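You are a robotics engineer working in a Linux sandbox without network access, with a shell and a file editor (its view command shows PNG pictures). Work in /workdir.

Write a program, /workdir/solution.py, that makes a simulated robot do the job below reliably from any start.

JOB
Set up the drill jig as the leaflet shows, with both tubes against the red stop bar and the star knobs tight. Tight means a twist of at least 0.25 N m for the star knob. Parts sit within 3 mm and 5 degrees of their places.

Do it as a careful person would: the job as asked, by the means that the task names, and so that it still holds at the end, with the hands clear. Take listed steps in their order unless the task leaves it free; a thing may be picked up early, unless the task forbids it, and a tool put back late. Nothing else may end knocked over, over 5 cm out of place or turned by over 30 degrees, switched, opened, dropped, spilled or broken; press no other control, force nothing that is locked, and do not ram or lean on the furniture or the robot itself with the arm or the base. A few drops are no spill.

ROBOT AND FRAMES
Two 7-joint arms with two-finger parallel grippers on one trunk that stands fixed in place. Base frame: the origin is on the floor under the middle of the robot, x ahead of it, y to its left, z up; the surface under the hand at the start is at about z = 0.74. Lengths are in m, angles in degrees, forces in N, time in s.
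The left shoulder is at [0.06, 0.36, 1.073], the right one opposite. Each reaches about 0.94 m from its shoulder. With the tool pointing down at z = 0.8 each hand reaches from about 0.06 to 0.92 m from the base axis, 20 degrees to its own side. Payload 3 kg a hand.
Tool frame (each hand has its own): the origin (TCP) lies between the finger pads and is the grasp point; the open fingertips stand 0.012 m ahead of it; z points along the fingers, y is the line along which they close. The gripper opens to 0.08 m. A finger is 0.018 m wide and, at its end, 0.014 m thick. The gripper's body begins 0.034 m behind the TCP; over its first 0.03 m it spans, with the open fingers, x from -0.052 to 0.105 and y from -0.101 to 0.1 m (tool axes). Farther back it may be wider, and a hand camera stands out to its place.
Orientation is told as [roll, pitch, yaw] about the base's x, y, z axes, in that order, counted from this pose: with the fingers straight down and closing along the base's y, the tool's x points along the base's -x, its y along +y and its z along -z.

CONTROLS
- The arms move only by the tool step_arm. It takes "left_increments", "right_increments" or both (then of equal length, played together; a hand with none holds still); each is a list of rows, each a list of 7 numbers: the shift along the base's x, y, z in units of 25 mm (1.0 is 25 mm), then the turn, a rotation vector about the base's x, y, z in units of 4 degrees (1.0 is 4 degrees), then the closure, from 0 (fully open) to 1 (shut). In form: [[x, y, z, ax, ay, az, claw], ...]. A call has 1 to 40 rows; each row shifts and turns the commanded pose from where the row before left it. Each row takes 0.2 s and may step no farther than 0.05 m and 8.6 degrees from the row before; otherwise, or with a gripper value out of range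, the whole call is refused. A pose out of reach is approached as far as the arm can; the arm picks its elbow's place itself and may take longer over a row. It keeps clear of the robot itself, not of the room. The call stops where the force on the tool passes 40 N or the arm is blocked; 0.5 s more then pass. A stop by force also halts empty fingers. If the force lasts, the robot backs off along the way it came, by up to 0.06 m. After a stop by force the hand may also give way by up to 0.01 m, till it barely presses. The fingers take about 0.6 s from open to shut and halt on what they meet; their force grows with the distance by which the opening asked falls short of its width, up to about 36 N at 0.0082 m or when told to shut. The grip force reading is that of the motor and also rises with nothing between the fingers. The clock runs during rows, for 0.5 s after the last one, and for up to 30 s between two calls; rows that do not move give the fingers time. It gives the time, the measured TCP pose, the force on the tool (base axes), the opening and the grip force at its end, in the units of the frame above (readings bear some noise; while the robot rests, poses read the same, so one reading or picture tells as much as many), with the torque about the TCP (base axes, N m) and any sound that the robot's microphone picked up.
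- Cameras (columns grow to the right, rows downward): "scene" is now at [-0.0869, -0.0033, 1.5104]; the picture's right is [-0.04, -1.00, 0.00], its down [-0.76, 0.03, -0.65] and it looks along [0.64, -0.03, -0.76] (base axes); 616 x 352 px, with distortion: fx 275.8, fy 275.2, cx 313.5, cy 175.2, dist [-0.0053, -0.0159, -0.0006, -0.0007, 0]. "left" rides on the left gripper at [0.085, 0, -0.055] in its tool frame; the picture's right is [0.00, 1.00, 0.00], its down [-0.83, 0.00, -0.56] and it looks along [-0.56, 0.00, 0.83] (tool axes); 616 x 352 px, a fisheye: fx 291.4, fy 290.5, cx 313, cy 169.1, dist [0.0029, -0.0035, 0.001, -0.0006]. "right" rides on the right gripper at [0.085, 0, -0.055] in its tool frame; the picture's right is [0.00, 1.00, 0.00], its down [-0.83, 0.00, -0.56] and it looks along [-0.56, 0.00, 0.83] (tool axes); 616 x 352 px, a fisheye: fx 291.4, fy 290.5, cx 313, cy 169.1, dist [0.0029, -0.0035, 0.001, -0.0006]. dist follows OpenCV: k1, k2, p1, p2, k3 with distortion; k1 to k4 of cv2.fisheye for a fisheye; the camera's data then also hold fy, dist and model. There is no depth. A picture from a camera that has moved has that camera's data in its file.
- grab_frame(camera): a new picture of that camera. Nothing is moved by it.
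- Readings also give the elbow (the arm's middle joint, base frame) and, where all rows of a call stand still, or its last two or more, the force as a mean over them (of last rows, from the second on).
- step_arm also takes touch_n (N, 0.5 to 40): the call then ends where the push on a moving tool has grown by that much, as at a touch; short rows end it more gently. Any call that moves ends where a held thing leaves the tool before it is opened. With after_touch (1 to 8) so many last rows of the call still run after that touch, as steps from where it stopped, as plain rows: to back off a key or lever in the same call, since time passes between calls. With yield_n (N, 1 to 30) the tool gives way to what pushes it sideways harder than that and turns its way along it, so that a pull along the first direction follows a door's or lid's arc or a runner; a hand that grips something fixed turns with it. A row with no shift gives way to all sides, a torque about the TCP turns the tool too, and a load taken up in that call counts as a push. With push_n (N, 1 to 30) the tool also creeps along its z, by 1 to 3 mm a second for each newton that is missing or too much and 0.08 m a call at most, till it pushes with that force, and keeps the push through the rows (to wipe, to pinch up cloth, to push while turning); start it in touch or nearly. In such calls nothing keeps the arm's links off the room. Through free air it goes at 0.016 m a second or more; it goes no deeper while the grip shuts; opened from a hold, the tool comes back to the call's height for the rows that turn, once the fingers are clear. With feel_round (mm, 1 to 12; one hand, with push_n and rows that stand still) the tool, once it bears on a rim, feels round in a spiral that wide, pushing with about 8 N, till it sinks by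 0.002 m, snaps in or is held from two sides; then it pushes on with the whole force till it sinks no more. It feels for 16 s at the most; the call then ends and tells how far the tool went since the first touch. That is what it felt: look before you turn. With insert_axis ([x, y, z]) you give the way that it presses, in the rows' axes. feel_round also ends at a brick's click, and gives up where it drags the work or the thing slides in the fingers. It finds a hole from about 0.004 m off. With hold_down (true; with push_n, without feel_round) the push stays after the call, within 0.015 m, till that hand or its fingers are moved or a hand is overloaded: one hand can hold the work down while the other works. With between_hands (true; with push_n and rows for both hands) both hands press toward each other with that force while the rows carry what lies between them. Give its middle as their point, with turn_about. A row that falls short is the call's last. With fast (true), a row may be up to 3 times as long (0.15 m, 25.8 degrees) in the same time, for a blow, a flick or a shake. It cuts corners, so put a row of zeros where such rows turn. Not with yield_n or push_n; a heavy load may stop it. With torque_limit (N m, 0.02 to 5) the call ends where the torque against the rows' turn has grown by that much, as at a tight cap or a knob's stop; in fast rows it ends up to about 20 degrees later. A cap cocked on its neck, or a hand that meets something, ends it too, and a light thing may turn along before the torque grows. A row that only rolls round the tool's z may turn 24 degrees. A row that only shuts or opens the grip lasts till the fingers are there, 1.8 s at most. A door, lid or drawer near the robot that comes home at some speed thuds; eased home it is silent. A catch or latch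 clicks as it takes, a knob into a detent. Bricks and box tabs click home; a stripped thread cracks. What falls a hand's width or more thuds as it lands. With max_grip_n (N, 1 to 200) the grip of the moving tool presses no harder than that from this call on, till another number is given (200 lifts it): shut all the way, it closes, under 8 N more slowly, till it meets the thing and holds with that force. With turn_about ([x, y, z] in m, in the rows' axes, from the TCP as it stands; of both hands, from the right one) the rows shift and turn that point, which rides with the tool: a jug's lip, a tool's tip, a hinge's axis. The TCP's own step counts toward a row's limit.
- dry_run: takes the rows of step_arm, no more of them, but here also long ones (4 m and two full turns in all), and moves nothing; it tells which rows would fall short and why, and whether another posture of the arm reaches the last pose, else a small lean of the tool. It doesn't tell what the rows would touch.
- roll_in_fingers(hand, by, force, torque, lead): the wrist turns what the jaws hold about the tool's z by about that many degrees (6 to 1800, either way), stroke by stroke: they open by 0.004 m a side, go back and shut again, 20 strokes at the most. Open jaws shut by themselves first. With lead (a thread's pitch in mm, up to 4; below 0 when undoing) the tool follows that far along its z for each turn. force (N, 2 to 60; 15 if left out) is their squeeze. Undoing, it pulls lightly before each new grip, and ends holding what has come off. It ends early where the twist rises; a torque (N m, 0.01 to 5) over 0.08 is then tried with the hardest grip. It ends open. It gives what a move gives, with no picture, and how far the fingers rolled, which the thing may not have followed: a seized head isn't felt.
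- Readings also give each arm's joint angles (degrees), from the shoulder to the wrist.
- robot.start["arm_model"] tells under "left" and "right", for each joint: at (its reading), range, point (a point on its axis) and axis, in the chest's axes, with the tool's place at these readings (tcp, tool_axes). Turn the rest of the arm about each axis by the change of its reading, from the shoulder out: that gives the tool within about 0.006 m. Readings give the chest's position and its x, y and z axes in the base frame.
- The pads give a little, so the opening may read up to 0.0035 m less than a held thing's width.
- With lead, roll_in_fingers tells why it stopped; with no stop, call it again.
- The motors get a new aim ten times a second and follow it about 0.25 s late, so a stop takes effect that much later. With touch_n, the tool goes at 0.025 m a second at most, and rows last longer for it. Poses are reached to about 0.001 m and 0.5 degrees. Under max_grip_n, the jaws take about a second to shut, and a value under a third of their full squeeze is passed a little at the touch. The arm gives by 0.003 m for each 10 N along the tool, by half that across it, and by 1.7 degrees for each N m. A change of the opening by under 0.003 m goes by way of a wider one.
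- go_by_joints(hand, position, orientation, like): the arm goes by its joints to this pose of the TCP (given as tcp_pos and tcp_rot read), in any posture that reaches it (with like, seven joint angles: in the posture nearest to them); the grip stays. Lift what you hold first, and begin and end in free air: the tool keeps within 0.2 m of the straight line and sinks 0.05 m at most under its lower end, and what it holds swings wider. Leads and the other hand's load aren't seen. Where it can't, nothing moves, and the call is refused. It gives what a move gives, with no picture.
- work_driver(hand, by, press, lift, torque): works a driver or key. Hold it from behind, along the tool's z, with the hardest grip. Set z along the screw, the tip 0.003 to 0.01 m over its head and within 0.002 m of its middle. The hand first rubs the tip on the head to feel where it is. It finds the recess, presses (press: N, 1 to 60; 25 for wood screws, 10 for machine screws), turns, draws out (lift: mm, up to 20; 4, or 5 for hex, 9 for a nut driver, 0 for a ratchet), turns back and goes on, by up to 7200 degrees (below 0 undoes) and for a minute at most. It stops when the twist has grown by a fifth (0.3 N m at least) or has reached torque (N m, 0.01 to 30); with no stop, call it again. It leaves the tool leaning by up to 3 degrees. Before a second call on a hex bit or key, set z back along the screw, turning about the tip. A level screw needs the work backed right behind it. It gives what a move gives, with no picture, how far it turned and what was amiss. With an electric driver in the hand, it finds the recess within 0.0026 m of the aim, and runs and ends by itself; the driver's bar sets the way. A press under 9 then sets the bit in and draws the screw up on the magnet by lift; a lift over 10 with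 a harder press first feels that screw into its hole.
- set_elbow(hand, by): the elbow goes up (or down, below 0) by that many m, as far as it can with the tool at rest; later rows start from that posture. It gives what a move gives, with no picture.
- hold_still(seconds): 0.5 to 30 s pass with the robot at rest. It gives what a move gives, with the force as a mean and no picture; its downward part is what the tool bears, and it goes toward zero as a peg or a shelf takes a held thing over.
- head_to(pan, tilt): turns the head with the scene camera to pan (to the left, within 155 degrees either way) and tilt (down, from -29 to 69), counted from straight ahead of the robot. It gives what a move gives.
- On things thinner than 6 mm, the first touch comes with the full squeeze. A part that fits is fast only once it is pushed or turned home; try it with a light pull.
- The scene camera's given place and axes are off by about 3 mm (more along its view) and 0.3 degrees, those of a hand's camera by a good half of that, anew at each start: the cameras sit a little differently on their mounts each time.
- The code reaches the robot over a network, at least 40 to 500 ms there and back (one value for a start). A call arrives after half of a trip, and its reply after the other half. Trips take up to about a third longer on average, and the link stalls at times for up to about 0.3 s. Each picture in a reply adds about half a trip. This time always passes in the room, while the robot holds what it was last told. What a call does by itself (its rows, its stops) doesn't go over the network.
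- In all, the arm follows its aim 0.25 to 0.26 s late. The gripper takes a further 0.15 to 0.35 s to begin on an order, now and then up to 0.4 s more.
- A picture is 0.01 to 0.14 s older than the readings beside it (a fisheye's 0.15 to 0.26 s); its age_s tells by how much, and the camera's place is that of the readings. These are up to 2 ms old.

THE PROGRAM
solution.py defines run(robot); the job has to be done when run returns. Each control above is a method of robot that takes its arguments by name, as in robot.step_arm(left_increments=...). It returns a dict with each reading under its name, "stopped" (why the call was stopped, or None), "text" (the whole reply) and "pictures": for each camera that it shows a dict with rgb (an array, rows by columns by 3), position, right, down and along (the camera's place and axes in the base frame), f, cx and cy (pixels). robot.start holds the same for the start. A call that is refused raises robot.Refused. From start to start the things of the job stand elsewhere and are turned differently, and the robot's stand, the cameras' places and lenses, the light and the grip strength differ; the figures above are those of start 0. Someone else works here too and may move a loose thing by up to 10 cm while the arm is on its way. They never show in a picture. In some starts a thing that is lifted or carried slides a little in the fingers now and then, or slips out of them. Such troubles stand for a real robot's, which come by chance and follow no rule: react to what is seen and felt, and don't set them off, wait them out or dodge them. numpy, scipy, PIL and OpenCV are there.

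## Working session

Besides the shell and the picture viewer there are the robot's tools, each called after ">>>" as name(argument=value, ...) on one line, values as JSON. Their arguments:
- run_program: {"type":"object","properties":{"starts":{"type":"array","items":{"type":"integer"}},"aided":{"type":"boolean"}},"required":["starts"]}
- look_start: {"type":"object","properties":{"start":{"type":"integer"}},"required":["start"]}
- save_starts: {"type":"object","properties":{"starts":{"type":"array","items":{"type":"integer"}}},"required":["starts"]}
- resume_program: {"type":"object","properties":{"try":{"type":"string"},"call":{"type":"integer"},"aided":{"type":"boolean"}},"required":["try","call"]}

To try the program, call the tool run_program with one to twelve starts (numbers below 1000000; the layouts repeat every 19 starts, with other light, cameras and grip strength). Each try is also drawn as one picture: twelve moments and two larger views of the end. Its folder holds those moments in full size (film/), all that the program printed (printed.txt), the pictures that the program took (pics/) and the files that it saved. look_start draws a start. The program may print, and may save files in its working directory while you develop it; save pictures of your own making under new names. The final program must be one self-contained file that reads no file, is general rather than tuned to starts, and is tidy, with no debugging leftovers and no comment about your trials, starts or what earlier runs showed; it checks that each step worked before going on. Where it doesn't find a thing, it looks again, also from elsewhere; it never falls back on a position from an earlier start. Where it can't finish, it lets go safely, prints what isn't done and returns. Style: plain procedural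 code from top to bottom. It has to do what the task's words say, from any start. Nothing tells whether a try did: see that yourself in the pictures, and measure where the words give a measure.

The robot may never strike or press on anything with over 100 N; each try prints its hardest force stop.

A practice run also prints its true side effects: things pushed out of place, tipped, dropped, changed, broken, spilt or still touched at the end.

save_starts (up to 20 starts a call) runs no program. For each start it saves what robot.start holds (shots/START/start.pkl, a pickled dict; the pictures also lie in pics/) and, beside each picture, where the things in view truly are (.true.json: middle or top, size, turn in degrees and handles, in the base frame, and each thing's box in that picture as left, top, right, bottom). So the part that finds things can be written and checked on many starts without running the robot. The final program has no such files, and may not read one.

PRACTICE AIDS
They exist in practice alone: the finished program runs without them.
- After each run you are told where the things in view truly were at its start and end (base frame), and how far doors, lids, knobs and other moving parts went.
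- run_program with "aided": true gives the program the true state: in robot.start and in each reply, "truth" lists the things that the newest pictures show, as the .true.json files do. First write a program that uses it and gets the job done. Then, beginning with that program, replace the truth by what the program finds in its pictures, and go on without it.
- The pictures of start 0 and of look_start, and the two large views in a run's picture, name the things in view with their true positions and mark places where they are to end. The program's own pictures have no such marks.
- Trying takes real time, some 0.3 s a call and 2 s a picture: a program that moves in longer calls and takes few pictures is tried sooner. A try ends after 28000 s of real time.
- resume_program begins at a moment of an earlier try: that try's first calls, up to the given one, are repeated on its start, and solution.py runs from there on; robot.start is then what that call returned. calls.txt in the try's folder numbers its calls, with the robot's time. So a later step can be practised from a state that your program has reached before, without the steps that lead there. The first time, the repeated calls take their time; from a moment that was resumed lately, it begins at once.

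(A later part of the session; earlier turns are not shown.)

```bash
cd /workdir && cat src/60_handle.py
```

```text
# ---------------------------------------------------------------------------- picking up and carrying

LOOK_FROM = {"tube": 0.24, "strap": 0.17, "stop bar": 0.17}


def travel(hand, pose, like, load=np.zeros((0, 3))):
    """Takes the hand and its load to the pose: low, and round the things on the way rather than over them."""
    make_way(hand)
    here, along = tool_pose(hand), np.linspace(0, 1, 25)
    points = np.vstack([load, hand_points(opening(hand))])
    yaw = 2 * math.degrees(math.atan2(*Rotation.from_matrix(pose[:3, :3] @ here[:3, :3].T).as_quat(True)[2:]))
    lean = np.radians(turn_between(here, turn("z", -yaw) @ pose))
    ways = []
    for swing, bow in itertools.product((yaw, yaw - math.copysign(360, yaw)), grid(160, 80)):
        way = np.array([placed_at(turn("z", s * swing) @ spin(s * lean) @ here,
                                  (1 - s) * here[:3, 3] + s * pose[:3, 3] + 4 * s * (1 - s) * bow) for s in along])
        swept = np.array([apply(step, points) for step in way])
        under = swept[..., 2] - room_under(swept.reshape(-1, 3), world["maps"][-1]).reshape(len(way), -1)
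        needed = way[:, 2, 3] + (np.maximum(under + 0.012, world["table"] + 0.045) - swept[..., 2]).max(1)
        needed = np.maximum.reduce([needed, np.r_[needed[0], needed[:-1]], np.r_[needed[1:], needed[-1]]])
        needed = needed.clip(min(here[2, 3], pose[2, 3]))
        way[:, 2, 3] = np.minimum(np.maximum.accumulate(needed), np.maximum.accumulate(needed[::-1])[::-1])
        over_things = (under[1:, :len(load)] > world["table"] + MM).any(1)
        cost = np.linalg.norm(np.diff(way[:, :3, 3], axis=0), axis=1) @ (1 + 4 * over_things) + 3 * way[:, 2, 3].max()
        if abs(swing) < 330 and way[:, 2, 3].max() < world["table"] + 0.22:
            ways.append((cost + abs(swing) / 2000, swing, way))
    refusals = []
    for _, swing, way in sorted(ways, key=lambda item: item[0]):
        if refusals.count(swing) < 4:
            if in_reach(hand, *way, pose):
                if glide(hand, *way, pose, rest=3):
                    return True
                if world["reading"]["stopped"]:
                    return False
                break
            refusals.append(swing)
    return go_to(hand, pose, like)


def lower(hand, pose, force):
    """Goes straight to a pose until the force is felt; tells whether it got there without."""
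    return glide(hand, pose, stride=4 * MM, touch_n=force)


def let_go(hand, width):
    """Opens the fingers and lifts them along their own faces, so that they don't drag the part."""
    set_opening(hand, width)
    here = tool_pose(hand)
    up = unit(np.array([0, 0, 1]) - here[2, 1] * here[:3, 1])
    glide(hand, shift(*0.06 * up) @ here)


def note_failure(hold):
    world["failures"].append((hold["hand"], hold["tool"]))


def reach_down(hold):
    """Brings the empty fingers down into a hold; tells whether they got there without meeting anything."""
    hand, above = hold["hand"], shift(z=0.05) @ hold["tool"]
    set_opening(hand, hold["opening"])
    if travel(hand, above, hold["angles"]):
        settle(hand, above)
        if lower(hand, hold["tool"], 5):
            settle(hand, hold["tool"])
            return True
        let_go(hand, hold["opening"])
    note_failure(hold)
    return False


def holding(hold):
    """Whether the fingers are as far apart as the part is wide."""
    return -3.5 * MM < opening(hold["hand"]) - hold["width"] < 2.5 * MM


def grip(hold):
    """Shuts the fingers, a few times over if the part has yet to swing round between them."""
    hand = hold["hand"]
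    for _ in range(4):
        world["claw"][hand] = 1.0
        start = 1 - opening(hand) / 0.08
        play(hand, [row(hand)[:6] + [float(claw)] for claw in np.arange(max(start, 0), 1 - hold["width"] / 0.08, 0.08)]
             + [row(hand)] * 2)
        if opening(hand) < hold["width"] + 2.5 * MM:
            break
        set_opening(hand, min(opening(hand) + 6 * MM, hold["opening"]))
    return holding(hold)


def gripping(hand):
    """Whether there is anything at all between the shut fingers."""
    return world["claw"][hand] == 1 and opening(hand) > 3 * MM


def pick_up(thing, pick):
    """Looks at the part from close by and grips it. Returns its pose in the tool frame, or None."""
    hand, kind = pick["hand"], thing["kind"]
    misses = misses_at(kind, thing["pose"])
    attitude = turn("z", 50 * misses) @ pick["tool"]
    pictures = look_at(hand, middle_of(kind, thing["pose"]), LOOK_FROM.get(kind, 0.15), attitude)
    if not pictures:
        note_failure(pick)
        return None
    pose, score = refit(pictures, thing)
    if score > CLOSE_SCORE[kind] * (0.6 if thing.get("fallen") else max(1 - 0.15 * misses, 0.7)):
        change, thing["pose"] = pose @ inverse(thing["pose"]), pose
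        pick.update(tool=change @ pick["tool"], part=change @ pick["part"])
        if not reach_down(pick):
            return None
        miss = apply(inverse(tool_pose(hand)), pick["tool"][:3, 3])
        if grip(pick):
            return shift(miss[0], 0, miss[2]) @ inverse(pick["grasp"])
        let_go(hand, pick["opening"])
        note_failure(pick)
    world["misses"].append((kind, middle_of(kind, thing["pose"])))
    return None


def carry(kind, held, put, pose):
    """Takes the held part to a tool pose over the place where it is to go; tells whether it got there."""
    if travel(put["hand"], pose, put["angles"], apply(held, PART_POINTS[kind])):
        return True
    if gripping(put["hand"]):
        note_failure(put)
    return False


def spare_places(kind, pick):
    """Where a part can be got rid of as it is held: at free spots, or else where it came from."""
    choice = [(pick["name"], pick["grasp"], pick["width"], 0)]
    puts = [dict(put, cost=put["cost"] + 2 * lie) for lie, stop in resting_holds(kind, choice, world["maps"])
            for put in stop.values() if put["hand"] == pick["hand"]]
    return sorted(puts, key=lambda put: put["cost"])[:1] + [pick]


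def set_down(kind, held, puts):
    """Stands the held part on the bench at the first of the places that can be reached, and returns that."""
    for put in puts:
        if carry(kind, held, put, shift(z=0.025) @ put["tool"]) or not gripping(put["hand"]):
            break
    if gripping(put["hand"]):
        here = tool_pose(put["hand"])
        lower(put["hand"], placed_at(here, (*here[:2, 3], put["tool"][2, 3] - 0.008)), 4)
    return put


# ---------------------------------------------------------------------------- putting in place

# How far a part sinks from where it meets its pins, stud or hole.
ENTRY = {"saddle": 0.011, "stop bar": 0.011, "tube": 0.009, "strap": 0.0273, "black bush": 0.0115,
         "brass bush": 0.0115, "star knob": 0.0113}
THREAD_PITCH = 1.25


def come_down(hand, tool, height, depth, force):
    """Lines the tool up at a height over the pose and lowers it till it touches; returns how high it then is."""
    above = shift(z=height) @ tool
    glide(hand, above, stride=0.01, rest=2)
    settle(hand, above)
    lower(hand, shift(z=-depth) @ tool, force)
    return tool_pose(hand)[2, 3] - tool[2, 3]


def press_home(put, tool, entry):
    """Lowers the held part into its seat, where the tool has that pose; tells whether it got there."""
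    hand = put["hand"]
    for feel in ({}, {"feel_round": 4}):
        if come_down(hand, tool, entry + 3 * MM, 3 * MM, 6) > 1.5 * MM and holding(put):
            play(hand, [row(hand)] * 8, push_n=15, insert_axis=[0, 0, -1], **feel)
        if not holding(put) or tool_pose(hand)[2, 3] - tool[2, 3] < 3 * MM:
            return holding(put)
    return False


def tighten(hand):
    """Turns the knob between the fingers down its stud; tells whether it ended tight."""
    for _ in range(6):
        reply = order("roll_in_fingers", hand=hand, by=1800, lead=THREAD_PITCH, torque=0.45, force=20)
        world["claw"][hand] = 1 - opening(hand) / 0.08
        if reply["stopped"]:
            twist = re.search(r"at about ([\d.]+) N m", reply["stopped"])
            return float(twist[1]) > 0.3 if twist else "rose to the torque" in reply["stopped"]
    return False


def put_in_place(kind, held, put):
    """Takes the held part to its seat; tells whether it was felt to go home."""
    hand, tool = put["hand"], put["part"] @ inverse(held)
    if not (carry(kind, held, put, shift(z=ENTRY[kind] + 0.02) @ tool) and holding(put)):
        return False
    if kind == "star knob":
        come_down(hand, tool, ENTRY[kind] + 4 * MM, -3 * MM, 4)
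        return holding(put) and tighten(hand)
    if kind == "tube":
        toward = world["plate"][:3, 1] * MM
        if come_down(hand, shift(*-5 * toward) @ tool, 0.012, 3 * MM, 3) > 6 * MM:
            return False
        play(hand, [row(hand, toward)] * 12, touch_n=5)
        return holding(put)
    return press_home(put, tool, ENTRY[kind])


def move_part(thing, pick, put, to_goal):
    """Moves a loose part as planned; tells whether it was then seen where it was put."""
    hand, kind = pick["hand"], thing["kind"]
    held = pick_up(thing, pick)
    if held is None:
        return False
    world["maps"] = height_maps(without(thing))
    home = to_goal and put_in_place(kind, held, put)
    if not home and gripping(hand):
        put = set_down(kind, held, [put] * (not to_goal) + spare_places(kind, pick))
    lost = not home and not gripping(hand)
    thing.update(pose=tool_pose(hand) @ held if lost else put["part"], leaning=False, fallen=False, moved=True)
    let_go(hand, min(0.08, max(opening(hand), pick["width"]) + 2 * RELEASE_GAP))
    world["maps"] = height_maps(world["things"])
    if lost:
        return False
    set_opening(hand, 0.08)
    pose, score = refit([take_picture(hand)], thing)
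    if score < (SEATED_SCORE if home else CLOSE_SCORE)[kind] or home and not in_seat(kind, pose, put["part"]):
        return False
    thing["pose"] = put["part"] if home else pose
    return True


def sweep(thing):
    """Moves a part that can't be gripped toward the open with the fingertips; tells whether that was tried."""
    stroke = way_to_sweep(thing)
    if stroke is None:
        return False
    hold, sink, way = stroke
    hand = hold["hand"]
    if reach_down(hold):
        if sink:
            lower(hand, shift(z=-sink - 4 * MM) @ hold["tool"], 4)
        start = tool_pose(hand)
        glide(hand, shift(*way) @ start, stride=3 * MM, touch_n=12)
        thing["pose"] = shift(*(tool_pose(hand) - start)[:3, 3]) @ thing["pose"]
        let_go(hand, 0)
        note_failure(hold)
        world["maps"] = height_maps(world["things"])
    return True


# ---------------------------------------------------------------------------- finishing a seated part

def best_hold(poses, choices, maps_without, maps=None):
    return min(holds(poses, choices, maps_without, maps).values(), key=lambda hold: hold["cost"], default=None)


def push_to_bar(tube):
    """Pushes a tube's free end with the shut fingertips; tells whether the stop bar was felt to hold it."""
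    start, stroke = 0.127, 0.024
    choices = [((roll, yaw), turn("y", roll) @ shift(0, -start, 0.004) @ turn("z", yaw) @ DOWN, 0, abs(roll) / 30)
               for roll in (0, -15, 15, -30, 30) for yaw in (90, -90)]
    hold = best_hold([tube["pose"]], choices, world["maps"])
    if hold is None or not reach_down(dict(hold, opening=0)):
        return False
    hand, toward = hold["hand"], tube["pose"][:3, 1]
    touched = play(hand, [row(hand, toward * 0.8 * MM)] * round(stroke / (0.8 * MM)), touch_n=7)
    end = apply(inverse(tube["pose"]), tool_pose(hand)[:3, 3])[1] + FINGER_HALF_WIDTH
    glide(hand, hold["tool"], shift(z=0.06) @ hold["tool"], stride=0.02)
    return bool(touched) and abs(end + SHAPES["tube"]["corners"][:, 1].max()) < 3.5 * MM


def try_tightness(knob):
    """Takes hold of a knob on its stud afresh and turns it; tells whether it is tight."""
    hold = best_hold(alike("star knob", knob["pose"]), grasps("star knob", False), height_maps(without(knob)), world["maps"])
    if hold is None or not reach_down(hold):
        return False
    tight = grip(hold) and tighten(hold["hand"])
    let_go(hold["hand"], hold["opening"])
    return tight


def square_strap(strap):
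    """Looks at a strap and, while it lies askew on the tubes, grips it in the middle to turn it back."""
    for _ in range(3):
        hold = best_hold(alike("strap", strap["pose"]), grasps("strap", True)[:len(TILTS)],
                         height_maps(without(strap)), world["maps"])
        pictures = look_at(hold["hand"], middle_of("strap", strap["pose"]), LOOK_FROM["strap"], hold["tool"]) if hold else []
        if not pictures or length(turn_between(strap["pose"], refit(pictures, strap)[0])) < 1.5:
            return
        if reach_down(hold):
            grip(hold)
            let_go(hold["hand"], hold["opening"])
```

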